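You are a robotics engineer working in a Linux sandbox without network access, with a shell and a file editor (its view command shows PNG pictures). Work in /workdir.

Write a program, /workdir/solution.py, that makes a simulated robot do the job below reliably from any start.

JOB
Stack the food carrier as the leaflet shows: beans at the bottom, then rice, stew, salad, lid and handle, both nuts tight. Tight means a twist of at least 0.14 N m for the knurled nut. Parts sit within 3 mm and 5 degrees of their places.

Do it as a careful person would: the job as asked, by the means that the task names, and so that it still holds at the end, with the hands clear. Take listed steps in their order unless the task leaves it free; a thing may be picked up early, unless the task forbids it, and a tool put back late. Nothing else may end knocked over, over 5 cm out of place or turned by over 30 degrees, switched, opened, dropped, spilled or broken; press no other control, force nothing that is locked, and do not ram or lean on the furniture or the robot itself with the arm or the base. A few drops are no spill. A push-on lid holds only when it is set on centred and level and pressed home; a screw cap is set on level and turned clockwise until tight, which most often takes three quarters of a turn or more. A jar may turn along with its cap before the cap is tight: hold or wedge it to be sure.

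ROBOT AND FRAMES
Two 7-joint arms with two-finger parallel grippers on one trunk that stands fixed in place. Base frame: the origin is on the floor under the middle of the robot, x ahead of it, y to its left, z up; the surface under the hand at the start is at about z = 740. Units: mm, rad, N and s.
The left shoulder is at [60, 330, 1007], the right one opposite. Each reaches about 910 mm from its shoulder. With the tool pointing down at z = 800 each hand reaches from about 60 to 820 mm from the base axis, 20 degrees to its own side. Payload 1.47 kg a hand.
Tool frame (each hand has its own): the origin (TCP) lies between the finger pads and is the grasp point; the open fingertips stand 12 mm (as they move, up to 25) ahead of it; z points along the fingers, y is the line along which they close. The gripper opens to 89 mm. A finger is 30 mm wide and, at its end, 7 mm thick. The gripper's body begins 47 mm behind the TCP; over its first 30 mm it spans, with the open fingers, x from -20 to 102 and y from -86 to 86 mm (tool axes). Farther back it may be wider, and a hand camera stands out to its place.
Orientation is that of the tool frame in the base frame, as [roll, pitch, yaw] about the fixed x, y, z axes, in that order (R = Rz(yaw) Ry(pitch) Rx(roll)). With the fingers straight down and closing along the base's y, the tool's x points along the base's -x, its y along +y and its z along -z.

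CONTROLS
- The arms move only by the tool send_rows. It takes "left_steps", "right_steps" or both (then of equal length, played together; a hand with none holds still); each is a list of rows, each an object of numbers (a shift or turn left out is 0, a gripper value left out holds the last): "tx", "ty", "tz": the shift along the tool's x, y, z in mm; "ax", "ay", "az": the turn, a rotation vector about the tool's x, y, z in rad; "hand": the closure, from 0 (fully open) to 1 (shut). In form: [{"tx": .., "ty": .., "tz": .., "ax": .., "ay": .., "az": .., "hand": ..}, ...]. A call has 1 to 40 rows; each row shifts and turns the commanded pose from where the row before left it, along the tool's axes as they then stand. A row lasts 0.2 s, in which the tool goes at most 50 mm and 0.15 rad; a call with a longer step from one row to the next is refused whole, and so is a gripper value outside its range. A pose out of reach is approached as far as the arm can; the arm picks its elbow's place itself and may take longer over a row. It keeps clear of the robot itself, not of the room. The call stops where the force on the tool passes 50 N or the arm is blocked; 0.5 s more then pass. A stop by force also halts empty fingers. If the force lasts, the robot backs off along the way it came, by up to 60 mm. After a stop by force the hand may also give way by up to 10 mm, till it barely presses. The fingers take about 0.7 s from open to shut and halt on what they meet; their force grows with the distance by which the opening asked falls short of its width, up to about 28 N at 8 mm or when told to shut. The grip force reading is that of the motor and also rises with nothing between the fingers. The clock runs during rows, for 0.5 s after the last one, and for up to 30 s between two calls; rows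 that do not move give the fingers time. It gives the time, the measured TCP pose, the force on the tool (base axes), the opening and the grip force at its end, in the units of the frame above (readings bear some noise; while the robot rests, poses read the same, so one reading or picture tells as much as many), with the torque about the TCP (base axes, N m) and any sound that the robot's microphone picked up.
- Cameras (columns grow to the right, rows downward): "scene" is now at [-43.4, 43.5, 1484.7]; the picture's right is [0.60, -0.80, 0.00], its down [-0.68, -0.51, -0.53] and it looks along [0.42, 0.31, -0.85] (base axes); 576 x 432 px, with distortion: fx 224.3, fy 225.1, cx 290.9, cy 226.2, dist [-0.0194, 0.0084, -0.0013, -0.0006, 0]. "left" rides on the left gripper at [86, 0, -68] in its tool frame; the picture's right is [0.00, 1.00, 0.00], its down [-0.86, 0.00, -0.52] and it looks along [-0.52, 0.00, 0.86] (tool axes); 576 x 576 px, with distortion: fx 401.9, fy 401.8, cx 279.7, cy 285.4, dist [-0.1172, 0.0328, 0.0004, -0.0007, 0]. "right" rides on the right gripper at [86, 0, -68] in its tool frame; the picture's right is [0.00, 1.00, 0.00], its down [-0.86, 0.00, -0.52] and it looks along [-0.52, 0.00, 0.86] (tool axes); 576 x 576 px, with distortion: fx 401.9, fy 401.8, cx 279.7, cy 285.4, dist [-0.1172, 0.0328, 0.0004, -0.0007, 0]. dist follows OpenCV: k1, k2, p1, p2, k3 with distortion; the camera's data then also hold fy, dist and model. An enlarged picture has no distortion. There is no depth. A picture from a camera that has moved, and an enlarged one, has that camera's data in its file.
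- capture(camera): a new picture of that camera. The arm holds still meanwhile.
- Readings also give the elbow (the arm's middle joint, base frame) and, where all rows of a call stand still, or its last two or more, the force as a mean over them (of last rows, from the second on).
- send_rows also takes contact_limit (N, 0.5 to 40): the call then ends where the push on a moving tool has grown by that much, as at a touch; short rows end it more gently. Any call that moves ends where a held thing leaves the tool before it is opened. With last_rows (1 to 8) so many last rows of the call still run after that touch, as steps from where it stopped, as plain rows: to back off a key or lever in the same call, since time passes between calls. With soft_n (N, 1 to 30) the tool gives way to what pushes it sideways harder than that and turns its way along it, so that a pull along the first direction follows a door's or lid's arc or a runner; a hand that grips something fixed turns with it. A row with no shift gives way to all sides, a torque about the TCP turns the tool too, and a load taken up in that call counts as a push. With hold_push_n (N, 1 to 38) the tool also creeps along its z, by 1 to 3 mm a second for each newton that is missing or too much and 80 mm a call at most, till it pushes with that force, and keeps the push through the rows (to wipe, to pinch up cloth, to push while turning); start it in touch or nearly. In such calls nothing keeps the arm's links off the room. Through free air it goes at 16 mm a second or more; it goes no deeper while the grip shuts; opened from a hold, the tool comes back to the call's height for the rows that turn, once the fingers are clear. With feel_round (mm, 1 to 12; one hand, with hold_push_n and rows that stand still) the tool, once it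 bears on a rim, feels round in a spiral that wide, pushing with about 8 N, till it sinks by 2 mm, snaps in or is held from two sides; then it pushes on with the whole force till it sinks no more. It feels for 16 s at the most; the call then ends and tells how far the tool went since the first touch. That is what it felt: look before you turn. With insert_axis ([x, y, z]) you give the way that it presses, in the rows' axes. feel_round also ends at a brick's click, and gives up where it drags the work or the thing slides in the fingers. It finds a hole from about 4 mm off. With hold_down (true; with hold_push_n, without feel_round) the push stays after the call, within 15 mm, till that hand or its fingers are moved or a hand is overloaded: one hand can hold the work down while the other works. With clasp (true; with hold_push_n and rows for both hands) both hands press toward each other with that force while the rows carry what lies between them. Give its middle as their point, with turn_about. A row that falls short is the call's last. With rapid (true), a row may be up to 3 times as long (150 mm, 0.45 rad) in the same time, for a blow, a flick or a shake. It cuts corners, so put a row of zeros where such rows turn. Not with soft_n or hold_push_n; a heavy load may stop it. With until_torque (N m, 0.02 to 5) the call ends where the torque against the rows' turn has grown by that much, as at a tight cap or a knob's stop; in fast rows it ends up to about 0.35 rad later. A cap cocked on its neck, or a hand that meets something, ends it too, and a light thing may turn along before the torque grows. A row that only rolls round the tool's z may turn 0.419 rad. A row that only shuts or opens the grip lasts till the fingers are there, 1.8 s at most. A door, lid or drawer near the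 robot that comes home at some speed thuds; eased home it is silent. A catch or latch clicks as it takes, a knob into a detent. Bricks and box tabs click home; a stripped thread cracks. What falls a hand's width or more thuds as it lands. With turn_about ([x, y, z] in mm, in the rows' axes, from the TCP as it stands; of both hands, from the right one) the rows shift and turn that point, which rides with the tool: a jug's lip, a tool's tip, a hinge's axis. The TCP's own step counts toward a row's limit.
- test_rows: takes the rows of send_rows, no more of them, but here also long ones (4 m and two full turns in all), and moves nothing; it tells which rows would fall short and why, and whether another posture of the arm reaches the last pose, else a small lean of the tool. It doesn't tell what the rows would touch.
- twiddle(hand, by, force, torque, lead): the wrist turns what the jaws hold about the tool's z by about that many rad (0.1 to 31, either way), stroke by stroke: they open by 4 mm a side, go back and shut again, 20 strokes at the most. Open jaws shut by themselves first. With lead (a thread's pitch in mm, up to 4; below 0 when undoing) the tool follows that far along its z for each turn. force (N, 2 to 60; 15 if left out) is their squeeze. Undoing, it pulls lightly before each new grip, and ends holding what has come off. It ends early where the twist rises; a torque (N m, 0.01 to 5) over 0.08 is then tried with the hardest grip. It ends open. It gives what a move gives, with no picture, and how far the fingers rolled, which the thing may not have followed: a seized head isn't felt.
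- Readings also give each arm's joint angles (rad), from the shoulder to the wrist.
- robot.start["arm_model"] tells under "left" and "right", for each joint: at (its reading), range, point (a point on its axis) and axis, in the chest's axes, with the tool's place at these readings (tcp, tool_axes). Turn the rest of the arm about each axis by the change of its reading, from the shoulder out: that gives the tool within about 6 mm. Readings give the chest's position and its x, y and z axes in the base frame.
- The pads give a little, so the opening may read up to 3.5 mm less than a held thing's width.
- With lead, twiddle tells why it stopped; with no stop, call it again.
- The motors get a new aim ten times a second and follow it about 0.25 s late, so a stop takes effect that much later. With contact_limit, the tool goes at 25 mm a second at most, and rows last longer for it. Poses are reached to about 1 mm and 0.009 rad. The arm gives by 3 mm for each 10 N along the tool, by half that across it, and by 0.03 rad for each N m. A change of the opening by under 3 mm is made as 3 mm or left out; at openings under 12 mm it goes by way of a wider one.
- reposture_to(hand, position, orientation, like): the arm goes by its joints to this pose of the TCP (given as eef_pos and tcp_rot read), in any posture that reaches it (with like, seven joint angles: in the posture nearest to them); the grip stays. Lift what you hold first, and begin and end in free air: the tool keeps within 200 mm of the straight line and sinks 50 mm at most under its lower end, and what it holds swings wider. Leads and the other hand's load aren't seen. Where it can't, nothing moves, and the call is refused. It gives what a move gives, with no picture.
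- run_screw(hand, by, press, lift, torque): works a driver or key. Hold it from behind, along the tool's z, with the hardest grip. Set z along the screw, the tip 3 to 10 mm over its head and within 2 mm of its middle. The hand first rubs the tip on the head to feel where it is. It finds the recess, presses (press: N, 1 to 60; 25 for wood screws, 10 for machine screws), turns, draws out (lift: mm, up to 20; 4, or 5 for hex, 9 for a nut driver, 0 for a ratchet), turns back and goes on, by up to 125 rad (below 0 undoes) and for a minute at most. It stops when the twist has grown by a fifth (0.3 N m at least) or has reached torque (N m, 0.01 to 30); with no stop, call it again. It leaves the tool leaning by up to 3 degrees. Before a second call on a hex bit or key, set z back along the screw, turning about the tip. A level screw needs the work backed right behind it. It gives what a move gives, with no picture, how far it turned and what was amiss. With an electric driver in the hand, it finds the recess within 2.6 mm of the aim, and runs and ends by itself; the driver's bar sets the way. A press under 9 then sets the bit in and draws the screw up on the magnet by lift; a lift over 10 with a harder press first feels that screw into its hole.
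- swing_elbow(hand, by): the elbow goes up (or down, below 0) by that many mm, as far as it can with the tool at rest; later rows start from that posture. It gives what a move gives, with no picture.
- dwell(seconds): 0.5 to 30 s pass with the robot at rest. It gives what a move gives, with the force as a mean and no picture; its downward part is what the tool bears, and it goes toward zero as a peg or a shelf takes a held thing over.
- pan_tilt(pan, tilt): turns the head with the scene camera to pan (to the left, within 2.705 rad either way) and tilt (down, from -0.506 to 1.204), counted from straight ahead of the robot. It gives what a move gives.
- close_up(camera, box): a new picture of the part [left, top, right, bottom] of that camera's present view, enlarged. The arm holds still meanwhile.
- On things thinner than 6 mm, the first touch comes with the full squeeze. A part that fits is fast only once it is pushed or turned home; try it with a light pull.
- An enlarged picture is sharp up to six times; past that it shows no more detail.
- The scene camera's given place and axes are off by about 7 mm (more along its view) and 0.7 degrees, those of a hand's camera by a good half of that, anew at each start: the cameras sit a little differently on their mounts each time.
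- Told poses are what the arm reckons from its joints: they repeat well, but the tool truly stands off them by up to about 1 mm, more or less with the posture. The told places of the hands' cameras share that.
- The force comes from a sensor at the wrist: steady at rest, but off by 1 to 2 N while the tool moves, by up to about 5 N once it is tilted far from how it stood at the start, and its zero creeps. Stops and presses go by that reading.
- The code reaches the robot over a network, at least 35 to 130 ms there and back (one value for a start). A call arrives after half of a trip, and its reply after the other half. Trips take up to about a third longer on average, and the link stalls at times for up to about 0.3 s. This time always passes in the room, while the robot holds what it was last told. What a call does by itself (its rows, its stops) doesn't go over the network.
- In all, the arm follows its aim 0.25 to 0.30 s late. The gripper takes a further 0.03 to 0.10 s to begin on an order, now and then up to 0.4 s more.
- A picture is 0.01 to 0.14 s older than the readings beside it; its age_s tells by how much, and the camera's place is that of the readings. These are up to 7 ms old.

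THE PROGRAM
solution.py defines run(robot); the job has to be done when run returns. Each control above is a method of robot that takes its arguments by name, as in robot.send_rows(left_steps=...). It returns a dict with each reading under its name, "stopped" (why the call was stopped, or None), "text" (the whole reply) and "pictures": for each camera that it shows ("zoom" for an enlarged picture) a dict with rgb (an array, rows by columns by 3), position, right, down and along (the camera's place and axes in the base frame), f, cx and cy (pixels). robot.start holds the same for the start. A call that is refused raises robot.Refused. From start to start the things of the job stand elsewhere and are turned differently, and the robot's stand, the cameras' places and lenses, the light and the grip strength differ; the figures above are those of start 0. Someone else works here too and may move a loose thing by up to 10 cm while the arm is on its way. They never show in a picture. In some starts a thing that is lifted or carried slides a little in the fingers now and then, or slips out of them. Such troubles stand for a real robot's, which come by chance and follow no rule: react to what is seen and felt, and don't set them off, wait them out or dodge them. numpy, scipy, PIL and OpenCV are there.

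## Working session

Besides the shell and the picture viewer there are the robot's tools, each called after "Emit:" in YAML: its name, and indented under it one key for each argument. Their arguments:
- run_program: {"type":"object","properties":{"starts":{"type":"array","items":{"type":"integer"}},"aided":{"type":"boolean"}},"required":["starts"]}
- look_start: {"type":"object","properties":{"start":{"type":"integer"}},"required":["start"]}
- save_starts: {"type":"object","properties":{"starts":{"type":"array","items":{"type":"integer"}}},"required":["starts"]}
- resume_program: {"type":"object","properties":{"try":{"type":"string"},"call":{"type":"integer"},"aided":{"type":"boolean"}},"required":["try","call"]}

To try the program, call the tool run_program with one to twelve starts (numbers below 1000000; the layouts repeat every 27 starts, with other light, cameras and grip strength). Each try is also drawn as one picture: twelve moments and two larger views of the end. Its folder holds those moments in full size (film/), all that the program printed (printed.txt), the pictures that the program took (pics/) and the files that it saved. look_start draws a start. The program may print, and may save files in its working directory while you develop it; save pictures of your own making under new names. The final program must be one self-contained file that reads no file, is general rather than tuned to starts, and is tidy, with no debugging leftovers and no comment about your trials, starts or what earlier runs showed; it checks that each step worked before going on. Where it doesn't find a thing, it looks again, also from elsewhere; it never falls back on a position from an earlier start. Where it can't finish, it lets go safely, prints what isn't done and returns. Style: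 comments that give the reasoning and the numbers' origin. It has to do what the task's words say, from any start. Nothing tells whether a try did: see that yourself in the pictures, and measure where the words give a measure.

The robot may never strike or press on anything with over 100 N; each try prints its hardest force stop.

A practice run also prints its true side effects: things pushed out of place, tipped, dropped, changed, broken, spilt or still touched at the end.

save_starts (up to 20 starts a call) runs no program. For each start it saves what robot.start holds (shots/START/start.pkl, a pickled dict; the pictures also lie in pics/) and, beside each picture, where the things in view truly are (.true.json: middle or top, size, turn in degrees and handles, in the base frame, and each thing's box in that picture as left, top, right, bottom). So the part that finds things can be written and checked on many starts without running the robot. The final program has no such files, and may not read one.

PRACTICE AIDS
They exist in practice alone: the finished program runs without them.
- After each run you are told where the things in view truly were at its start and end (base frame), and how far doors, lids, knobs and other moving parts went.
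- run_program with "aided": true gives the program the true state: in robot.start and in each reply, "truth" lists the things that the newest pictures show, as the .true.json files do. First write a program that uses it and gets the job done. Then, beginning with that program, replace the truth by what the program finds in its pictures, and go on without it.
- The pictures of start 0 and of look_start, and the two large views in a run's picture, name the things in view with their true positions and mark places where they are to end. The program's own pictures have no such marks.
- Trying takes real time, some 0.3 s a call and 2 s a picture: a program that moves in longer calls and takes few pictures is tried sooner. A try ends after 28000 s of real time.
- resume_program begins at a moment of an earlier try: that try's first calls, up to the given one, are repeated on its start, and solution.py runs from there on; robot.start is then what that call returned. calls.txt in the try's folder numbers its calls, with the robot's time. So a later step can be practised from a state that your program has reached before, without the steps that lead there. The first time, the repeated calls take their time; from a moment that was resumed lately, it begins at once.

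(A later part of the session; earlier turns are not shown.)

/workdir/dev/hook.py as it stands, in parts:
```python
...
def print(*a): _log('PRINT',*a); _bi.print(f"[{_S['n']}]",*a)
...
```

Emit:
run_program:
  starts: [52,53,54,55,56,57,58,59]
  aided: true

```text
start 52: the program ran to its end; ended at 660 s after 454 calls; force stops 0; side effects: none; picture: runs/016_start52/film.png
truly, at the start (base frame, mm): carrier frame middle [669.0, 315.0, 843.0], turned -8.0 degrees; black bean pan middle [541.0, 35.0, 763.0], turned -84.0 degrees; white rice pan middle [729.0, 544.0, 763.0], turned -89.0 degrees; red stew pan middle [588.0, 574.0, 763.0], turned 87.0 degrees; green salad pan middle [702.0, 129.0, 763.0], turned 91.0 degrees; carrier lid middle [751.0, 796.0, 751.0], turned 23.0 degrees; carrying handle middle [496.0, 303.0, 764.0], turned -91.0 degrees; knurled nut middle [650.0, -35.0, 748.0], turned -127.0 degrees; knurled nut middle [764.0, -21.0, 748.0], turned 143.0 degrees
truly, at the end (base frame, mm): carrier frame middle [659.0, 315.0, 843.0], turned -7.0 degrees; black bean pan middle [658.0, 315.0, 768.0], turned -7.0 degrees; white rice pan middle [659.0, 314.0, 808.0], turned -7.0 degrees; red stew pan middle [660.0, 315.0, 848.0], turned -7.0 degrees; green salad pan middle [660.0, 316.0, 888.0], turned 173.0 degrees; carrier lid middle [659.0, 316.0, 916.0], turned -11.0 degrees; carrying handle middle [660.0, 315.0, 952.0], turned -7.0 degrees; knurled nut middle [588.0, 323.0, 942.0], turned -95.0 degrees; knurled nut middle [731.0, 307.0, 942.0], turned 166.0 degrees
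[454] The carrier is stacked and both nuts are tight.

start 53: the program ran to its end; ended at 641 s after 433 calls; force stops 0; side effects: none; picture: runs/016_start53/film.png
truly, at the start (base frame, mm): carrier frame middle [486.0, 554.0, 843.0], turned -95.0 degrees; black bean pan middle [421.0, 323.0, 763.0], turned -13.0 degrees; white rice pan middle [528.0, 748.0, 763.0], turned -92.0 degrees; red stew pan middle [371.0, 765.0, 763.0], turned -89.0 degrees; green salad pan middle [662.0, 238.0, 763.0], turned 76.0 degrees; carrier lid middle [441.0, 996.0, 751.0], turned 133.0 degrees; carrying handle middle [354.0, 502.0, 764.0], turned -103.0 degrees; knurled nut middle [458.0, 203.0, 748.0], turned 56.0 degrees; knurled nut middle [593.0, 88.0, 748.0], turned -105.0 degrees; food carrier leaflet middle [726.0, 604.0, 873.0], turned -89.0 degrees
truly, at the end (base frame, mm): carrier frame middle [486.0, 554.0, 843.0], turned -95.0 degrees; black bean pan middle [487.0, 554.0, 768.0], turned 85.0 degrees; white rice pan middle [486.0, 554.0, 808.0], turned -95.0 degrees; red stew pan middle [488.0, 554.0, 848.0], turned -95.0 degrees; green salad pan middle [488.0, 554.0, 888.0], turned 85.0 degrees; carrier lid middle [487.0, 554.0, 916.0], turned 100.0 degrees; carrying handle middle [487.0, 555.0, 952.0], turned -95.0 degrees; knurled nut middle [480.0, 483.0, 942.0], turned 94.0 degrees; knurled nut middle [493.0, 626.0, 942.0], turned -45.0 degrees; food carrier leaflet middle [726.0, 604.0, 873.0], turned -89.0 degrees
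[433] The carrier is stacked and both nuts are tight.

start 54: the program ran to its end; ended at 581 s after 398 calls; force stops 0; side effects: none; picture: runs/016_start54/film.png
truly, at the start (base frame, mm): carrier frame middle [669.0, 446.0, 843.0], turned -78.0 degrees; black bean pan middle [467.0, 199.0, 763.0], turned 95.0 degrees; white rice pan middle [668.0, 672.0, 763.0], turned -77.0 degrees; red stew pan middle [485.0, 685.0, 763.0], turned -89.0 degrees; green salad pan middle [657.0, 195.0, 763.0], turned -102.0 degrees; carrier lid middle [518.0, 860.0, 751.0], turned 179.0 degrees; carrying handle middle [520.0, 471.0, 764.0], turned 98.0 degrees; knurled nut middle [566.0, 64.0, 748.0], turned -106.0 degrees; knurled nut middle [640.0, 27.0, 748.0], turned -41.0 degrees
truly, at the end (base frame, mm): carrier frame middle [670.0, 446.0, 843.0], turned -80.0 degrees; black bean pan middle [671.0, 447.0, 768.0], turned 100.0 degrees; white rice pan middle [671.0, 447.0, 808.0], turned -81.0 degrees; red stew pan middle [671.0, 447.0, 848.0], turned -80.0 degrees; green salad pan middle [669.0, 446.0, 888.0], turned -80.0 degrees; carrier lid middle [670.0, 446.0, 916.0], turned -177.0 degrees; carrying handle middle [669.0, 447.0, 952.0], turned -80.0 degrees; knurled nut middle [682.0, 375.0, 942.0], turned -75.0 degrees; knurled nut middle [658.0, 517.0, 942.0], turned 2.0 degrees
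[398] The carrier is stacked and both nuts are tight.

start 55: the program ran to its end; ended at 660 s after 479 calls; force stops 0; side effects: none; picture: runs/016_start55/film.png
truly, at the start (base frame, mm): carrier frame middle [589.0, 483.0, 843.0], turned -84.0 degrees; black bean pan middle [451.0, 183.0, 763.0], turned -79.0 degrees; white rice pan middle [614.0, 708.0, 763.0], turned -92.0 degrees; red stew pan middle [430.0, 711.0, 763.0], turned 123.0 degrees; green salad pan middle [634.0, 28.0, 763.0], turned 85.0 degrees; carrier lid middle [618.0, 933.0, 751.0], turned 154.0 degrees; carrying handle middle [459.0, 466.0, 764.0], turned -108.0 degrees; knurled nut middle [562.0, 344.0, 748.0], turned 22.0 degrees; knurled nut middle [630.0, 208.0, 748.0], turned 104.0 degrees; food carrier leaflet middle [807.0, 488.0, 873.0], turned -88.0 degrees
truly, at the end (base frame, mm): carrier frame middle [589.0, 483.0, 843.0], turned -85.0 degrees; black bean pan middle [589.0, 482.0, 768.0], turned -85.0 degrees; white rice pan middle [590.0, 483.0, 808.0], turned -85.0 degrees; red stew pan middle [590.0, 483.0, 848.0], turned 95.0 degrees; green salad pan middle [590.0, 483.0, 888.0], turned 95.0 degrees; carrier lid middle [591.0, 483.0, 916.0], turned 168.0 degrees; carrying handle middle [590.0, 483.0, 952.0], turned -85.0 degrees; knurled nut middle [596.0, 411.0, 942.0], turned 119.0 degrees
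[244] handle: the carrier is nowhere to be seen
[479] The carrier is stacked and both nuts are tight.

start 56: the program ran to its end; ended at 620 s after 428 calls; force stops 0; side effects: none; picture: runs/016_start56/film.png
truly, at the start (base frame, mm): carrier frame middle [539.0, 533.0, 843.0], turned 17.0 degrees; black bean pan middle [425.0, 303.0, 763.0], turned -92.0 degrees; white rice pan middle [561.0, 736.0, 763.0], turned -101.0 degrees; red stew pan middle [385.0, 728.0, 763.0], turned -96.0 degrees; green salad pan middle [575.0, 314.0, 763.0], turned -89.0 degrees; carrier lid middle [563.0, 971.0, 751.0], turned -49.0 degrees; carrying handle middle [362.0, 513.0, 764.0], turned 99.0 degrees; knurled nut middle [375.0, 178.0, 748.0], turned -27.0 degrees; knurled nut middle [583.0, 84.0, 748.0], turned 111.0 degrees
truly, at the end (base frame, mm): carrier frame middle [538.0, 533.0, 843.0], turned 17.0 degrees; black bean pan middle [539.0, 533.0, 768.0], turned 17.0 degrees; white rice pan middle [538.0, 533.0, 808.0], turned -163.0 degrees; red stew pan middle [539.0, 532.0, 848.0], turned -163.0 degrees; green salad pan middle [539.0, 533.0, 888.0], turned 17.0 degrees; carrier lid middle [538.0, 533.0, 916.0], turned -78.0 degrees; carrying handle middle [539.0, 533.0, 952.0], turned 17.0 degrees; knurled nut middle [470.0, 511.0, 942.0], turned 23.0 degrees; knurled nut middle [607.0, 554.0, 942.0], turned 159.0 degrees; food carrier leaflet middle [763.0, 557.0, 873.0], turned -90.0 degrees
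[428] The carrier is stacked and both nuts are tight.

start 57: the program ran to its end; ended at 645 s after 445 calls; force stops 0; side effects: none; picture: runs/016_start57/film.png
truly, at the start (base frame, mm): carrier frame middle [660.0, 397.0, 843.0], turned -83.0 degrees; black bean pan middle [543.0, 154.0, 763.0], turned -173.0 degrees; white rice pan middle [711.0, 623.0, 763.0], turned -87.0 degrees; red stew pan middle [533.0, 642.0, 763.0], turned -87.0 degrees; green salad pan middle [716.0, 173.0, 763.0], turned 96.0 degrees; carrier lid middle [646.0, 839.0, 751.0], turned 40.0 degrees; carrying handle middle [518.0, 335.0, 764.0], turned 62.0 degrees; knurled nut middle [552.0, 17.0, 748.0], turned -107.0 degrees; knurled nut middle [777.0, 5.0, 748.0], turned -112.0 degrees
truly, at the end (base frame, mm): carrier frame middle [660.0, 396.0, 843.0], turned -83.0 degrees; black bean pan middle [660.0, 395.0, 768.0], turned -83.0 degrees; white rice pan middle [660.0, 395.0, 808.0], turned -84.0 degrees; red stew pan middle [660.0, 395.0, 848.0], turned -84.0 degrees; green salad pan middle [660.0, 396.0, 888.0], turned 97.0 degrees; carrier lid middle [660.0, 396.0, 916.0], turned -41.0 degrees; carrying handle middle [660.0, 396.0, 952.0], turned 97.0 degrees; knurled nut middle [651.0, 468.0, 942.0], turned -62.0 degrees; knurled nut middle [668.0, 324.0, 942.0], turned -89.0 degrees
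[445] The carrier is stacked and both nuts are tight.

start 58: the program ran to its end; ended at 652 s after 456 calls; force stops 0; side effects: none; picture: runs/016_start58/film.png
truly, at the start (base frame, mm): carrier frame middle [636.0, 413.0, 843.0], turned -99.0 degrees; black bean pan middle [476.0, 188.0, 763.0], turned -85.0 degrees; white rice pan middle [668.0, 658.0, 763.0], turned -87.0 degrees; red stew pan middle [520.0, 675.0, 763.0], turned 86.0 degrees; green salad pan middle [673.0, 205.0, 763.0], turned -100.0 degrees; carrier lid middle [650.0, 873.0, 751.0], turned 25.0 degrees; carrying handle middle [483.0, 402.0, 764.0], turned 49.0 degrees; knurled nut middle [676.0, 63.0, 748.0], turned 18.0 degrees; knurled nut middle [813.0, 8.0, 748.0], turned -130.0 degrees
truly, at the end (base frame, mm): carrier frame middle [636.0, 412.0, 843.0], turned -99.0 degrees; black bean pan middle [637.0, 412.0, 768.0], turned -99.0 degrees; white rice pan middle [637.0, 413.0, 808.0], turned -99.0 degrees; red stew pan middle [636.0, 412.0, 848.0], turned 81.0 degrees; green salad pan middle [637.0, 413.0, 888.0], turned 81.0 degrees; carrier lid middle [638.0, 412.0, 916.0], turned -55.0 degrees; carrying handle middle [636.0, 412.0, 952.0], turned 81.0 degrees; knurled nut middle [647.0, 484.0, 942.0], turned 56.0 degrees; knurled nut middle [624.0, 341.0, 942.0], turned -106.0 degrees
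[321] nut 2: the nut isn't where it was
[330] nut 2: the nut isn't where it was
[456] The carrier is stacked and both nuts are tight.

start 59: the program ran to its end; ended at 367 s after 262 calls; force stops 0; side effects: none; picture: runs/016_start59/film.png
truly, at the start (base frame, mm): carrier frame middle [700.0, 376.0, 843.0], turned -79.0 degrees; black bean pan middle [543.0, 82.0, 763.0], turned 166.0 degrees; white rice pan middle [723.0, 580.0, 763.0], turned -81.0 degrees; red stew pan middle [538.0, 639.0, 763.0], turned -50.0 degrees; green salad pan middle [714.0, 169.0, 763.0], turned -88.0 degrees; carrier lid middle [771.0, 788.0, 751.0], turned 2.0 degrees; carrying handle middle [530.0, 325.0, 764.0], turned -114.0 degrees; knurled nut middle [681.0, -26.0, 748.0], turned 105.0 degrees; knurled nut middle [743.0, -77.0, 748.0], turned -142.0 degrees
truly, at the end (base frame, mm): carrier frame middle [700.0, 376.0, 843.0], turned -79.0 degrees; black bean pan middle [700.0, 377.0, 768.0], turned -79.0 degrees; white rice pan middle [701.0, 377.0, 808.0], turned -79.0 degrees; red stew pan middle [701.0, 376.0, 848.0], turned -79.0 degrees; green salad pan middle [700.0, 376.0, 888.0], turned -79.0 degrees; carrier lid middle [669.0, 575.0, 751.0], turned 8.0 degrees; carrying handle middle [530.0, 325.0, 764.0], turned -114.0 degrees; knurled nut middle [681.0, -26.0, 748.0], turned 105.0 degrees; knurled nut middle [743.0, -77.0, 748.0], turned -142.0 degrees
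[57] rice: the rice has slid in the fingers
[171] lid: stopped in row 10 (left hand): the held thing left the tool
[177] lid: the lid isn't where it was
[183] lid: the lid isn't where it was
[189] lid: the lid isn't where it was
[197] lid: the lid isn't where it was
[205] lid: the lid isn't where it was
[213] lid: the lid isn't where it was
[240] lid: the lid isn't where it was
[246] lid: the lid isn't where it was
[261] lid: stopped in row 5 (left hand): the held thing left the tool
[262] Not done: lid, handle, nut 1, nut 2
```

```bash
cd /workdir; python3 dev/sum.py 016; sed -n '/^\[16[0-9] /,$p' runs/016_start59/log.txt | sed 's/frame(.*salad([^)]*)//; s/handle(.*//' | cut -c1-190 | head -120
```

```text
52: be[p1 l1 t0 q.76 r.77 z-.3] ri[p1 l2 t1 q.81 r.81 z-.2] st[p1 l1 t0 q.80 r.77 z-.0] sa[p1 l1 t0 q.80 r.78 z-.1] li[p2 l1 t0 q.82 r.78 z-.9] ha[p1 l1 t2 q.73 r.86 z-1.2] nu1[p1 l1 t1 q.98 r.75 s11 .32] nu2[p2 l1 t0 q.91 r.88 s10 .36] [454   660]
53: be[p1 l2 t1 q.81 r.81 z-.5] ri[p1 l1 t0 q.78 r.83 z-.1] st[p1 l1 t1 q.83 r.72 z.2] sa[p1 l1 t1 q.81 r.81 z.4] li[p2 l1 t0 q.76 r.80 z-.6] ha[p1 l1 t2 q.82 r.86 z-.7] nu1[p1 l1 t0 q.84 r.83 s10 .34] nu2[p1 l3 t1 q.91 r.78 s10 .29] [433   641]
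54: be[p1 l1 t0 q.80 r.81 z-.3] ri[p1 l1 t1 q.84 r.80 z.0] st[p1 l1 t1 q.86 r.83 z-.2] sa[p1 l1 t0 q.85 r.80 z-.0] li[p1 l1 t0 q.86 r.86 z-.9] ha[p1 l1 t0 q.86 r.91 z-1.0] nu1[p1 l1 t0 q.82 r.80 s9 .36] nu2[p1 l1 t0 q.82 r.88 s10 .32] [398   582]
55: be[p1 l1 t0 q.76 r.80 z-1.1] ri[p1 l1 t0 q.86 r.78 z-.8] st[p1 l1 t0 q.85 r.73 z-.5] sa[p1 l2 t0 q.88 r.81 z.0] li[p2 l1 t0 q.85 r.78 z-1.0] ha[p1 l1 t0 q.72 r.59 z-1.4] nu1[p1 l1 t0 q.87 r.66 s10 .31] nu2[p1 l1 t0 q.83 r.77 s11 .27] [479   660]
56: be[p1 l2 t0 q.72 r.83 z.5] ri[p1 l1 t1 q.78 r.77 z.8] st[p1 l1 t1 q.76 r.77 z.5] sa[p1 l1 t1 q.75 r.80 z.6] li[p2 l1 t0 q.77 r.81 z-.4] ha[p1 l1 t0 q.77 r.70 z-.8] nu1[p1 l1 t0 q.86 r.66 s9 .32] nu2[p1 l1 t1 q.78 r.85 s9 .37] [428   620]
57: be[p1 l3 t1 q.76 r.88 z-.4] ri[p1 l1 t0 q.77 r.80 z-.2] st[p1 l2 t1 q.84 r.85 z-.1] sa[p1 l1 t0 q.88 r.85 z.3] li[p2 l1 t0 q.83 r.85 z-.7] ha[p1 l2 t0 q.83 r.86 z-1.1] nu1[p1 l1 t0 q.87 r.77 s10 .39] nu2[p2 l1 t0 q.85 r.88 s10 .34] [445   645]
58: be[p1 l2 t0 q.85 r.72 z-.2] ri[p1 l1 t1 q.81 r.75 z.2] st[p1 l1 t1 q.81 r.77 z.3] sa[p1 l1 t0 q.82 r.83 z.7] li[p2 l1 t0 q.85 r.80 z-.3] ha[p1 l3 t0 q.83 r.71 z-.7] nu1[p1 l2 t0 q.83 r.83 s9 .34] nu2[p4 l1 t0 q.80 r.78 s9 .33] [456   652]
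59: be[p1 l1 t0 q.83 r.81 z-.6] ri[p2 l2 t1 q.72 r.78 z-.1] st[p1 l2 t0 q.79 r.86 z-.4] sa[p1 l1 t0 q.82 r.81 z-.1] li[p11 l0 t0 q.85 r.78] [262   367]
[160   264]    fit find_tip  q0.81 s1.00 at [714. 305. 946.] yaw0.0 tilt0.0 d [-0.4  0.2  0. ] [0. 0. 0.] ov69
[160   264]    frame True [699.8 375.5 740. ] 101.4
[160   264]    fit inspect salad q0.92 s1.00 at [700.2 375.4 864.9] yaw101.2 tilt0.2 d [ 0.4 -0.1 -0.1] [ 0.1  0.1 -0.2] ov70
[160   264] << inspect True
[160   264]    rel [-0.16 -0.4  -0.06] 0.16034282010634793
[160   264] << assemble True
[160   264] >> assemble lid
[160   264] >> search lid
[160   264] >> pick lid
[161   267] send_rows 11  [740.7, 769.4, 989.2] J7 -0.255 F [-1.3, 0.0, -0.8] M [0.05, -0.22, -0.06] w 62.0 
[162   267]    truth  lid(771,788,740,y2,t0) 
[162   267]    fit refresh leaflet q0.00 s0.00 at [699.8 375.5 740. ] yaw101.4 tilt0.0 d [0. 0. 0.] [0. 0. 0.] ov71
[163   270] send_rows 6  [741.8, 766.7, 807.7] J7 -0.384 F [-1.4, -0.2, -0.3] M [0.04, -0.18, -0.06] w 62.0 
[164   270]    truth  lid(771,788,740,y2,t0) 
[164   270]    fit pick lid q0.99 s0.85 at [771.2 786.5 740. ] yaw-0.5 tilt0.0 d [-0.1  0.3  0. ] [0. 0. 0.] ov72
[165   271] send_rows 3  [746.8, 770.6, 800.6] J7 -0.37 F [-1.4, -0.2, -0.6] M [0.06, -0.2, -0.07] w 62.0 
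[166   273] send_rows 7 {'contact_limit': 4.0} [764.7, 782.7, 779.4] J7 -0.311 F [-1.5, -0.3, -0.3] M [0.05, -0.19, -0.06] w 62.0 
[167   274] send_rows 1  [764.8, 782.3, 779.3] J7 -0.311 F [-1.4, -0.4, -0.5] M [0.06, -0.19, -0.05] w 62.0 
[168   276] send_rows 1  [764.8, 782.4, 779.4] J7 -0.311 F [-1.5, -0.6, -0.5] M [0.08, -0.2, -0.04] w 41.6 
[168   276] >> carry
[169   277] send_rows 5  [765.1, 782.9, 795.4] J7 -0.307 F [-1.4, -0.3, -1.3] M [0.06, -0.19, -0.06] w 41.6 
[170   277]    truth  lid(772,788,756,y2,t0) 
[170   277]    fit see_load lid q1.00 s0.64 at [771.8 786.6 755.6] yaw-0.6 tilt0.2 d [ 0.4  0.1 -0.1] [ 0.  -0.2  0. ] ov73
[171   280] send_rows 12  [661.5, 583.3, 795.3] J7 -0.592 F [-1.7, 0.0, -0.4] M [0.02, -0.22, -0.07] w 0.0 row 10: the held thing left the tool; the commanded pose is now the measured one
[171   280] PRINT lid: stopped in row 10 (left hand): the held thing left the tool
[171   280] >> inspect lid
[171   280] >> measure_rods
[172   283] send_rows 13  [674.6, 370.1, 1009.9] J7 0.016 F [-0.2, -0.2, -0.3] M [0.04, -0.02, -0.01] w 0.0 
[173   283]    truth  lid(702,651,740,y-8,t0) 
[173   283]    fit measure_rods  q0.92 s1.00 at [699.9 375.6 740. ] yaw101.4 tilt0.0 d [0.1 0.1 0. ] [ 0.  0. -0.] ov74
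[174   283]    fit find_tip  q0.88 s1.00 at [685.7 445.8 946. ] yaw0.0 tilt0.0 d [-0.  -0.3  0. ] [0. 0. 0.] ov75
[175   283]    fit find_tip  q0.89 s1.00 at [714. 305. 946.] yaw0.0 tilt0.0 d [-0.2  0.1  0. ] [0. 0. 0.] ov76
[175   283]    frame True [699.82 375.43 740.  ] 101.4
[175   283]    fit inspect lid q0.61 s1.00 at [699.6 375.1 898.6] yaw101.4 tilt0.6 d [-0.2 -0.4 -7.4] [0.1 0.6 0. ] ov77
[175   283] << inspect False
[175   283] >> search lid
[175   283] >> pick lid
[176   286] send_rows 4  [692.6, 375.9, 989.8] J7 -0.38 F [-0.6, 0.1, -0.3] M [-0.01, -0.1, -0.01] w 62.4 
[177   286]    truth  lid(702,651,740,y-8,t0) 
[177   286]    fit refresh lid q0.55 s0.97 at [699.2 375.4 898.6] yaw101.4 tilt0.6 d [-0.4  0.4  0. ] [0. 0. 0.] ov78
[177   286] PRINT lid: the lid isn't where it was
[177   286] >> inspect lid
[177   286] >> measure_rods
[178   288] send_rows 6  [675.2, 370.8, 1010.2] J7 0.002 F [-0.2, 0.0, -0.4] M [0.01, -0.02, -0.01] w 62.4 
[179   288]    truth  lid(702,651,740,y-8,t0) 
[179   288]    fit measure_rods  q0.93 s1.00 at [699.8 375.5 740. ] yaw101.4 tilt0.0 d [-0.1  0.1  0. ] [0. 0. 0.] ov79
[180   288]    fit find_tip  q0.86 s1.00 at [685.5 446.  946. ] yaw0.0 tilt0.0 d [-0.  -0.1  0. ] [0. 0. 0.] ov80
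[181   288]    fit find_tip  q0.80 s1.00 at [713.9 305.  946. ] yaw0.0 tilt0.0 d [-0.1  0.1  0. ] [0. 0. 0.] ov81
[181   288]    fit find_tip  q0.81 s1.00 at [713.9 305.  946. ] yaw0.0 tilt0.0 d [-4.6  0.1  0. ] [0. 0. 0.] ov82
[181   288]    fit find_tip  q0.45 s1.00 at [714.5 308.9 946. ] yaw0.0 tilt0.0 d [-1.7  0.1  0. ] [0. 0. 0.] ov83
[181   288]    fit find_tip  q0.35 s1.00 at [715.4 310.9 946. ] yaw0.0 tilt0.0 d [3.7 2.1 0. ] [0. 0. 0.] ov84
[181   288]    fit find_tip  q0.78 s1.00 at [713.9 305.  946. ] yaw0.0 tilt0.0 d [4.4 0.1 0. ] [0. 0. 0.] ov85
[181   288]    fit find_tip  q0.81 s1.00 at [713.9 305.  946. ] yaw0.0 tilt0.0 d [2.2 4.  0. ] [0. 0. 0.] ov86
[181   288]    fit find_tip  q0.81 s1.00 at [713.9 305.  946. ] yaw0.0 tilt0.0 d [-2.3  4.   0. ] [0. 0. 0.] ov87
[181   288]    frame True [699.72 375.52 740.  ] 101.4
[181   288]    fit inspect lid q0.64 s1.00 at [699.4 374.8 898.6] yaw101.4 tilt1.1 d [-0.3 -0.7 -7.4] [ 0.4  1.  -0. ] ov88
[181   288] << inspect False
[181   288] >> search lid
[181   288] >> pick lid
[182   290] send_rows 4  [693.2, 376.1, 989.8] J7 -0.391 F [-0.5, 0.3, -0.2] M [-0.03, -0.07, -0.02] w 62.4 
[183   290]    truth  lid(702,651,740,y-8,t0) 
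[183   290] PRINT lid: the lid isn't where it was
[183   290] >> inspect lid
[183   290] >> measure_rods
[184   292] send_rows 6  [674.5, 371.0, 1010.5] J7 0.009 F [-0.3, 0.0, -0.3] M [0.01, -0.03, -0.02] w 62.4 
[185   292]    truth  lid(702,651,740,y-8,t0) 
[185   292]    fit measure_rods  q0.89 s1.00 at [699.6 375.5 740. ] yaw101.4 tilt0.0 d [-0.1  0.   0. ] [0. 0. 0.] ov89
[186   292]    fit find_tip  q0.88 s1.00 at [685.4 445.8 946. ] yaw0.0 tilt0.0 d [ 0.1 -0.3  0. ] [0. 0. 0.] ov90
[187   292]    fit find_tip  q0.83 s1.00 at [713.8 305.1 946. ] yaw0.0 tilt0.0 d [-0.   0.2  0. ] [0. 0. 0.] ov91
[187   292]    frame True [699.63 375.46 740.  ] 101.4
[187   292]    fit inspect lid q0.65 s1.00 at [699.3 375.1 899. ] yaw101.4 tilt0.1 d [-0.4 -0.3 -7. ] [ 0.  -0.1  0. ] ov92
[187   292] << inspect False
[187   292] >> search lid
[187   292] >> pick lid
[188   294] send_rows 2  [699.3, 375.5, 989.5] J7 -0.122 F [-0.4, 0.1, -0.3] M [0.01, -0.05, -0.02] w 62.4 
[189   294]    truth  lid(702,651,740,y-8,t0) 
[189   294] PRINT lid: the lid isn't where it was
[189   294] >> inspect lid
[189   294] >> measure_rods
[190   296] send_rows 4  [675.3, 370.5, 1010.8] J7 0.01 F [-0.2, 0.0, -0.2] M [0.01, -0.03, -0.03] w 62.4 
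[191   296]    truth  lid(702,651,740,y-8,t0) 
[191   296]    fit measure_rods  q0.91 s1.00 at [699.8 375.5 740. ] yaw101.4 tilt0.0 d [0.2 0.  0. ] [ 0.  0. -0.] ov93
[192   296]    fit find_tip  q0.86 s1.00 at [685.7 445.7 946. ] yaw0.0 tilt0.0 d [ 0.1 -0.3  0. ] [0. 0. 0.] ov94
[193   296]    fit find_tip  q0.75 s1.00 at [714. 305. 946.] yaw0.0 tilt0.0 d [-0.   0.1  0. ] [0. 0. 0.] ov95
[193   296]    fit find_tip  q0.78 s1.00 at [714. 305. 946.] yaw0.0 tilt0.0 d [-4.5  0.2  0. ] [0. 0. 0.] ov96
[193   296]    fit find_tip  q0.45 s1.00 at [714.6 308.8 946. ] yaw0.0 tilt0.0 d [-1.7  0.   0. ] [0. 0. 0.] ov97
[193   296]    fit find_tip  q0.37 s1.00 at [715.7 311.1 946. ] yaw0.0 tilt0.0 d [3.9 2.3 0. ] [0. 0. 0.] ov98
[193   296]    fit find_tip  q0.75 s1.00 at [714. 305. 946.] yaw0.0 tilt0.0 d [4.5 0.1 0. ] [0. 0. 0.] ov99
[193   296]    fit find_tip  q0.75 s1.00 at [714. 305. 946.] yaw0.0 tilt0.0 d [2.2 4.  0. ] [0. 0. 0.] ov100
[193   296]    fit find_tip  q0.75 s1.00 at [714. 305. 946.] yaw0.0 tilt0.0 d [-2.3  4.   0. ] [0. 0. 0.] ov101
[193   296]    frame True [699.83 375.39 740.  ] 101.4
[193   296]    fit inspect lid q0.69 s1.00 at [699.4 374.7 898.3] yaw101.4 tilt1.0 d [-0.5 -0.7 -7.7] [ 0.5  0.9 -0. ] ov102
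[193   296] << inspect False
[193   296] >> search lid
[193   296] >> pick lid
[194   298] send_rows 4  [693.5, 375.9, 989.6] J7 -0.382 F [-0.5, 0.2, -0.3] M [-0.03, -0.08, -0.02] w 62.4 
[195   298]    truth  lid(702,651,740,y-8,t0) 
[196   299] send_rows 2  [692.1, 376.4, 976.1] J7 -0.393 F [-0.4, 0.2, -0.3] M [-0.02, -0.06, -0.02] w 62.4 
[197   299]    truth  lid(702,651,740,y-8,t0) 
[197   299]    fit pick lid q0.57 s0.92 at [699.1 375.3 898.5] yaw101.4 tilt1.0 d [0.1 0.1 0.2] [0. 0. 0.] ov103
[197   299] PRINT lid: the lid isn't where it was
[197   299] >> inspect lid
[197   299] >> measure_rods
[198   301] send_rows 6  [675.0, 370.1, 1010.4] J7 0.002 F [-0.2, 0.0, -0.2] M [0.02, -0.01, -0.02] w 62.4 
[199   301]    truth  lid(702,651,740,y-8,t0) 
[199   301]    fit measure_rods  q0.94 s1.00 at [700.  375.5 740. ] yaw101.4 tilt0.0 d [0.2 0.1 0. ] [ 0.  0. -0.] ov104
[200   301]    fit find_tip  q0.88 s1.00 at [685.8 445.9 946. ] yaw0.0 tilt0.0 d [-0.  -0.2  0. ] [0. 0. 0.] ov105
[201   301]    fit find_tip  q0.75 s1.00 at [714.3 305.1 946. ] yaw0.0 tilt0.0 d [0.  0.1 0. ] [0. 0. 0.] ov106
[201   301]    fit find_tip  q0.78 s1.00 at [714.3 305.1 946. ] yaw0.0 tilt0.0 d [-4.4  0.1  0. ] [0. 0. 0.] ov107
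[201   301]    fit find_tip  q0.45 s1.00 at [715.7 309.4 946. ] yaw0.0 tilt0.0 d [-0.8  0.5  0. ] [0. 0. 0.] ov108
[201   301]    fit find_tip  q0.47 s1.00 at [715.5 308.8 946. ] yaw0.0 tilt0.0 d [ 3.5 -0.1  0. ] [0. 0. 0.] ov109
[201   301]    fit find_tip  q0.73 s1.00 at [714.3 305.  946. ] yaw0.0 tilt0.0 d [4.5 0.1 0. ] [0. 0. 0.] ov110
[201   301]    fit find_tip  q0.73 s1.00 at [714.3 305.  946. ] yaw0.0 tilt0.0 d [2.3 4.  0. ] [0. 0. 0.] ov111
[201   301]    fit find_tip  q0.72 s1.00 at [714.3 305.  946. ] yaw0.0 tilt0.0 d [-2.2  4.   0. ] [0. 0. 0.] ov112
[201   301]    frame True [700.05 375.48 740.  ] 101.4
[201   301]    fit inspect lid q0.62 s1.00 at [699.7 374.9 898.3] yaw101.4 tilt0.9 d [-0.4 -0.6 -7.7] [0.4 0.8 0. ] ov113
[201   301] << inspect False
[201   301] >> search lid
[201   301] >> pick lid
[202   304] send_rows 4  [693.3, 376.4, 990.2] J7 -0.391 F [-0.3, 0.0, -0.2] M [0.01, -0.06, -0.01] w 62.4 
```

```bash
cd /workdir; sed -n '/^\[21[6-9] /,/^\[252 /p' runs/016_start55/log.txt | grep -v truth | cut -c1-150 | awk '!/find_tip/ || 1' | head -90
```

```text
[217   320] send_rows 10  [634.0, 416.2, 1120.0] J7 0.01 F [-0.6, -0.2, 1.6] M [0.0, 0.04, 0.01] w 88.3 
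[218   320]    fit find_carrier handle q0.79 s0.83 at [589.6 483.6 740. ] yaw96.3 tilt0.0 d [-1.8  0.2  0. ] [0.  0.  1.8] ov131
[218   320] >> measure_rods
[219   322] send_rows 5  [564.4, 480.9, 1040.8] J7 -0.201 F [0.1, 0.1, 0.6] M [-0.04, 0.03, 0.01] w 88.3 
[220   322]    fit measure_rods  q0.64 s1.00 at [589.6 483.1 740. ] yaw95.7 tilt0.0 d [-0.  -0.4  0. ] [ 0.   0.  -0.6] ov132
[221   322]    fit find_tip  q0.91 s1.00 at [581.8 554.4 946. ] yaw0.0 tilt0.0 d [-0.6 -0.4  0. ] [0. 0. 0.] ov133
[222   322]    fit find_tip  q0.61 s1.00 at [596.9 411.6 946. ] yaw0.0 tilt0.0 d [0.1 0.1 0. ] [0. 0. 0.] ov134
[222   322]    fit find_tip  q0.62 s1.00 at [599.3 415.9 946. ] yaw0.0 tilt0.0 d [-2.   4.4  0. ] [0. 0. 0.] ov135
[222   322]    fit find_tip  q0.62 s1.00 at [599.3 415.9 946. ] yaw0.0 tilt0.0 d [0.3 0.5 0. ] [0. 0. 0.] ov136
[222   322]    fit find_tip  q0.61 s1.00 at [599.2 415.9 946. ] yaw0.0 tilt0.0 d [4.7 0.5 0. ] [0. 0. 0.] ov137
[222   322]    fit find_tip  q0.61 s1.00 at [596.9 411.6 946. ] yaw0.0 tilt0.0 d [4.6 0.1 0. ] [0. 0. 0.] ov138
[222   322]    fit find_tip  q0.34 s1.00 at [595.2 408.8 946. ] yaw0.0 tilt0.0 d [0.7 1.2 0. ] [0. 0. 0.] ov139
[222   322]    fit find_tip  q0.62 s1.00 at [596.9 411.5 946. ] yaw0.0 tilt0.0 d [-2.1  3.9  0. ] [0. 0. 0.] ov140
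[222   322]    frame False [589.61 483.55 740.  ] 96.3
[223   325] send_rows 11  [582.3, 77.6, 1120.3] J7 -0.016 F [-0.7, -0.3, 1.0] M [0.06, -0.01, 0.04] w 88.3 
[225   327] send_rows 7  [485.4, 266.1, 1119.8] J7 -0.009 F [-0.6, -0.2, 1.5] M [0.05, 0.04, 0.02] w 88.3 
[226   327]    fit find_carrier handle q0.74 s0.48 at [589.2 483.6 740. ] yaw96.9 tilt0.0 d [-0.9  1.4  0. ] [0.  0.  2.4] ov141
[226   327] >> measure_rods
[227   330] send_rows 7  [565.1, 480.9, 1040.8] J7 -0.206 F [0.1, 0.0, 0.1] M [-0.01, 0.02, 0.01] w 88.3 
[228   330]    fit measure_rods  q0.66 s1.00 at [589.7 483.4 740. ] yaw95.7 tilt0.0 d [ 0.5 -0.2  0. ] [ 0.   0.  -1.2] ov142
[229   330]    fit find_tip  q0.91 s1.00 at [581.8 554.6 946. ] yaw0.0 tilt0.0 d [-0.7 -0.4  0. ] [0. 0. 0.] ov143
[230   330]    fit find_tip  q0.59 s1.00 at [597.1 411.6 946. ] yaw0.0 tilt0.0 d [ 0.3 -0.1  0. ] [0. 0. 0.] ov144
[230   330]    fit find_tip  q0.52 s1.00 at [599.5 415.9 946. ] yaw0.0 tilt0.0 d [-1.8  4.2  0. ] [0. 0. 0.] ov145
[230   330]    fit find_tip  q0.55 s1.00 at [599.6 416.  946. ] yaw0.0 tilt0.0 d [0.5 0.4 0. ] [0. 0. 0.] ov146
[230   330]    fit find_tip  q0.50 s1.00 at [599.3 415.5 946. ] yaw0.0 tilt0.0 d [ 4.7 -0.1  0. ] [0. 0. 0.] ov147
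[230   330]    fit find_tip  q0.58 s1.00 at [597.1 411.6 946. ] yaw0.0 tilt0.0 d [ 4.8 -0.1  0. ] [0. 0. 0.] ov148
[230   330]    fit find_tip  q0.38 s1.00 at [595.5 409.  946. ] yaw0.0 tilt0.0 d [1.  1.1 0. ] [0. 0. 0.] ov149
[230   330]    fit find_tip  q0.59 s1.00 at [597.1 411.6 946. ] yaw0.0 tilt0.0 d [-1.9  3.8  0. ] [0. 0. 0.] ov150
[230   330]    frame False [589.19 483.6  740.  ] 96.9
[231   332] send_rows 6  [448.0, 517.3, 1119.8] J7 0.15 F [-0.8, 0.5, 1.5] M [-0.11, 0.0, -0.07] w 88.3 
[232   332]    fit find_carrier handle q0.71 s1.00 at [589.4 483.8 740. ] yaw96.4 tilt0.0 d [-1.3  0.7  0. ] [ 0.  0. -1.] ov151
[232   332] >> measure_rods
[233   335] send_rows 6  [565.1, 481.1, 1041.5] J7 -0.216 F [-0.2, 0.0, 0.6] M [-0.01, -0.03, 0.01] w 88.3 
[234   335]    fit measure_rods  q0.58 s1.00 at [589.6 483.4 740. ] yaw95.7 tilt0.0 d [ 0.1 -0.4  0. ] [ 0.   0.  -0.7] ov152
[235   335]    fit find_tip  q0.91 s1.00 at [581.9 554.6 946. ] yaw0.0 tilt0.0 d [ 0.5 -0.8  0. ] [0. 0. 0.] ov153
[236   335]    fit find_tip  q0.64 s1.00 at [597.1 411.7 946. ] yaw0.0 tilt0.0 d [-0.4 -0.6  0. ] [0. 0. 0.] ov154
[236   335]    fit find_tip  q0.52 s1.00 at [599.5 416.  946. ] yaw0.0 tilt0.0 d [-2.5  3.8  0. ] [0. 0. 0.] ov155
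[236   335]    fit find_tip  q0.50 s1.00 at [598.3 415.5 946. ] yaw0.0 tilt0.0 d [-1.4 -0.6  0. ] [0. 0. 0.] ov156
[236   335]    fit find_tip  q0.55 s1.00 at [599.5 416.1 946. ] yaw0.0 tilt0.0 d [ 4.3 -0.1  0. ] [0. 0. 0.] ov157
[236   335]    fit find_tip  q0.64 s1.00 at [597.1 411.7 946. ] yaw0.0 tilt0.0 d [ 4.1 -0.6  0. ] [0. 0. 0.] ov158
[236   335]    fit find_tip  q0.33 s1.00 at [595.5 408.9 946. ] yaw0.0 tilt0.0 d [0.2 0.5 0. ] [0. 0. 0.] ov159
[236   335]    fit find_tip  q0.67 s1.00 at [597.1 411.7 946. ] yaw0.0 tilt0.0 d [-2.6  3.3  0. ] [0. 0. 0.] ov160
[236   335]    frame False [589.45 483.82 740.  ] 96.4
[237   338] send_rows 11  [307.8, 763.9, 1120.1] J7 0.208 F [0.1, 0.2, 1.0] M [-0.09, 0.06, 0.0] w 88.3 
[239   342] send_rows 11  [674.9, 666.3, 1119.3] J7 -0.084 F [-0.1, 0.2, 0.9] M [-0.06, 0.04, 0.0] w 88.3 
[241   345] send_rows 13  [746.3, 191.5, 1119.8] J7 -0.003 F [-0.8, 0.0, 1.5] M [0.03, 0.02, 0.02] w 88.3 
[243   349] send_rows 11  [478.7, -100.3, 1119.6] J7 0.009 F [-0.4, -0.4, 0.8] M [0.11, 0.0, 0.05] w 88.3 
[244   349] PRINT handle: the carrier is nowhere to be seen
[244   349] >> inspect handle
[244   349] >> measure_rods
[245   354] send_rows 16  [565.4, 480.3, 1040.8] J7 -0.211 F [0.0, 0.2, 0.4] M [-0.03, 0.0, 0.01] w 88.3 
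[246   354]    fit measure_rods  q0.64 s1.00 at [589.5 483.3 740. ] yaw95.7 tilt0.0 d [ 0.1 -0.6  0. ] [ 0.   0.  -0.7] ov161
[247   354]    fit find_tip  q0.89 s1.00 at [581.7 554.5 946. ] yaw0.0 tilt0.0 d [-0.7 -0.4  0. ] [0. 0. 0.] ov162
[248   354]    fit find_tip  q0.70 s1.00 at [596.9 411.6 946. ] yaw0.0 tilt0.0 d [ 0.2 -0.   0. ] [0. 0. 0.] ov163
[248   354]    fit find_tip  q0.52 s1.00 at [599.2 415.8 946. ] yaw0.0 tilt0.0 d [-2.   4.2  0. ] [0. 0. 0.] ov164
[248   354]    fit find_tip  q0.52 s1.00 at [599.3 415.9 946. ] yaw0.0 tilt0.0 d [0.4 0.4 0. ] [0. 0. 0.] ov165
[248   354]    fit find_tip  q0.50 s1.00 at [599.1 415.7 946. ] yaw0.0 tilt0.0 d [4.7 0.2 0. ] [0. 0. 0.] ov166
[248   354]    fit find_tip  q0.70 s1.00 at [596.8 411.6 946. ] yaw0.0 tilt0.0 d [ 4.7 -0.   0. ] [0. 0. 0.] ov167
[248   354]    fit find_tip  q0.38 s1.00 at [595.4 409.1 946. ] yaw0.0 tilt0.0 d [0.9 1.4 0. ] [0. 0. 0.] ov168
[248   354]    fit find_tip  q0.70 s1.00 at [596.9 411.6 946. ] yaw0.0 tilt0.0 d [-2.1  3.8  0. ] [0. 0. 0.] ov169
[248   354]    frame True [589.27 483.05 740.  ] 96.1
[248   354]    fit inspect handle q0.81 s1.00 at [589.5 483.5 927.6] yaw96.4 tilt0.2 d [ 0.3  0.5 -1.4] [-0.2 -0.2  0.4] ov170
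[248   354] << inspect True
[248   354]    rel [ 0.47 -0.32 -1.41] 0.2416343159097281
[248   354] << assemble True
[248   354] >> assemble nut 1
[248   354] >> search nut 1
[248   354] >> pick nut 1
[249   357] send_rows 8  [630.8, 209.1, 1021.5] J7 -0.028 F [0.1, -0.5, 0.5] M [0.07, 0.01, 0.0] w 42.1 
[250   357]    fit refresh leaflet q0.00 s0.00 at [589.3 483.  740. ] yaw96.1 tilt0.0 d [0. 0. 0.] [0. 0. 0.] ov171
[251   360] send_rows 7  [629.6, 209.1, 807.9] J7 -0.037 F [0.0, -0.3, 0.3] M [0.05, 0.01, 0.01] w 42.1 
```

```bash
cd /workdir && sed -n '/^\[31[5-9] /,/^\[338 /p' runs/016_start58/log.txt | sed 's/frame(.*handle([^)]*)//' | grep -v find_tip | cut -c1-170 | head -70
```

```text
[315   458] send_rows 21  [611.4, 414.6, 1040.8] J7 -0.236 F [-0.2, -0.2, -0.3] M [0.02, -0.03, 0.0] w 42.5 
[316   458]    truth  nut(646,484,934,y57,t0) nut(813,8,740,y-130,t0)
[316   458]    fit measure_rods  q0.62 s1.00 at [635.4 410.7 740. ] yaw81.3 tilt0.0 d [-0.6 -1.2  0. ] [ 0.  0. -0.] ov148
[317   458]    frame True [635.67 411.13 740.  ] 81.5
[317   458] >> assemble nut 2
[317   458] >> search nut 2
[317   458] >> pick nut 2
[318   462] send_rows 12  [786.6, 17.1, 1020.7] J7 0.204 F [-0.5, -0.5, 0.3] M [0.09, -0.02, 0.07] w 42.5 
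[319   462]    truth  nut(646,484,934,y57,t0) nut(813,8,740,y-130,t0)
[319   462]    fit refresh leaflet q0.00 s0.00 at [635.7 411.1 740. ] yaw81.5 tilt0.0 d [0. 0. 0.] [0. 0. 0.] ov150
[320   464] send_rows 7  [786.2, 17.5, 803.2] J7 0.34 F [-0.1, -0.3, 0.0] M [0.05, -0.01, 0.03] w 42.5 
[321   464]    truth  nut(646,484,934,y57,t0) nut(813,8,740,y-130,t0)
[321   464]    fit pick nut 2 q0.63 s1.00 at [812.6   6.3 740.3] yaw-0.0 tilt0.0 d [0.  0.5 0.3] [0. 0. 0.] ov151
[321   464] PRINT nut 2: the nut isn't where it was
[321   464] >> inspect nut 2
[321   464] >> measure_rods
[322   469] send_rows 19  [611.2, 415.1, 1042.1] J7 -0.244 F [-0.2, 0.0, 0.2] M [0.0, -0.05, -0.01] w 42.5 
[323   469]    truth  nut(646,484,934,y57,t0) nut(813,8,740,y-130,t0)
[323   469]    fit measure_rods  q0.63 s1.00 at [635.6 411.5 740. ] yaw81.4 tilt0.0 d [-0.1  0.4  0. ] [ 0.   0.  -0.1] ov152
[324   469]    frame True [635.71 411.57 740.  ] 81.4
[324   469] << inspect False
[324   469] >> search nut 2
[325   472] send_rows 11  [703.4, 52.3, 1120.1] J7 0.152 F [-0.3, -0.1, 0.0] M [0.03, -0.04, 0.01] w 88.8 
[326   472]    truth  nut(646,484,934,y57,t0) nut(813,8,740,y-130,t0)
[326   472]    fit refresh leaflet q0.00 s0.00 at [635.7 411.6 740. ] yaw81.4 tilt0.0 d [0. 0. 0.] [0. 0. 0.] ov154
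[326   472] >> pick nut 2
[327   475] send_rows 5  [786.8, 17.0, 1021.1] J7 0.204 F [-0.1, -0.1, -0.2] M [0.02, -0.03, 0.01] w 42.0 
[328   475]    truth  nut(646,484,934,y57,t0) nut(813,8,740,y-130,t0)
[328   475]    fit refresh nut 2 q0.00 s0.00 at [635.7 411.6 740. ] yaw81.4 tilt0.0 d [0. 0. 0.] [0. 0. 0.] ov155
[329   478] send_rows 7  [785.7, 18.0, 803.7] J7 0.377 F [-0.3, -0.4, -0.1] M [0.05, -0.04, 0.04] w 42.0 
[330   478]    truth  nut(646,484,934,y57,t0) nut(813,8,740,y-130,t0)
[330   478]    fit pick nut 2 q0.62 s1.00 at [812.5   6.3 740.3] yaw0.0 tilt0.0 d [0.1 0.4 0.3] [0. 0. 0.] ov156
[330   478] PRINT nut 2: the nut isn't where it was
[330   478] >> inspect nut 2
[330   478] >> measure_rods
[331   482] send_rows 19  [610.6, 415.6, 1041.1] J7 -0.232 F [-0.2, -0.1, -0.1] M [0.02, -0.03, 0.0] w 42.0 
[332   482]    truth  nut(646,484,934,y57,t0) nut(813,8,740,y-130,t0)
[332   482]    fit measure_rods  q0.65 s1.00 at [635.4 411.4 740. ] yaw81.3 tilt0.0 d [-0.3 -0.2  0. ] [ 0.   0.  -0.1] ov157
[333   482]    frame True [635.66 411.47 740.  ] 81.5
[333   482] << inspect False
[333   482] >> search nut 2
[334   486] send_rows 11  [702.4, 52.7, 1120.0] J7 0.169 F [-0.2, -0.2, -0.1] M [0.03, -0.03, 0.02] w 88.8 
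[335   486]    truth  nut(646,484,934,y57,t0) nut(813,8,740,y-130,t0)
[335   486]    fit refresh leaflet q0.00 s0.00 at [635.7 411.5 740. ] yaw81.5 tilt0.0 d [0. 0. 0.] [0. 0. 0.] ov165
[335   486] >> pick nut 2
[336   488] send_rows 5  [786.8, 16.2, 1021.4] J7 0.223 F [-0.2, -0.2, -0.2] M [0.03, -0.03, 0.02] w 42.5 
[337   488]    truth  nut(646,484,934,y57,t0) nut(813,8,740,y-130,t0)
[337   488]    fit refresh nut 2 q0.00 s0.00 at [635.7 411.5 740. ] yaw81.5 tilt0.0 d [0. 0. 0.] [0. 0. 0.] ov166
[338   491] send_rows 7  [785.6, 16.5, 803.7] J7 0.401 F [0.0, -0.5, -0.3] M [0.06, -0.02, 0.03] w 42.5 
```

```bash
cd /workdir && cat mont.py | head -20; ls runs/016_start55/pics | head -3; ls runs/016_start55/pics | grep -c zoom; python3 - <<'E'
import cv2,numpy as np,glob
R='/workdir/runs/016_start'
a=cv2.imread(R+'55/ov132.jpg'); b=cv2.imread(R+'55/ov134.jpg'); c=cv2.imread(R+'58/ov151.jpg'); d=cv2.imread(R+'58/ov148.jpg')
print(a.shape,b.shape)
b=cv2.resize(b,(576,576)); 
cv2.imwrite('/workdir/pics/m.png',np.vstack([np.hstack([a,b]),np.hstack([c,d])]))
E
```

```text
import sys,cv2,numpy as np
def mont(files,out,cols,scale=1.0):
    ims=[cv2.imread(f) for f in files]
    h=max(i.shape[0] for i in ims); w=max(i.shape[1] for i in ims)
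    rows=(len(ims)+cols-1)//cols
    M=np.zeros((rows*h,cols*w,3),np.uint8)
    for k,i in enumerate(ims):
        M[k//cols*h:k//cols*h+i.shape[0],k%cols*w:k%cols*w+i.shape[1]]=i
    if scale!=1: M=cv2.resize(M,None,fx=scale,fy=scale,interpolation=cv2.INTER_AREA)
    cv2.imwrite(out,M)
if __name__=='__main__':
    mont(sys.argv[4:],sys.argv[1],int(sys.argv[2]),float(sys.argv[3]))
000_left.json
000_left.png
000_right.json
70
(576, 576, 3) (576, 576, 3)
```

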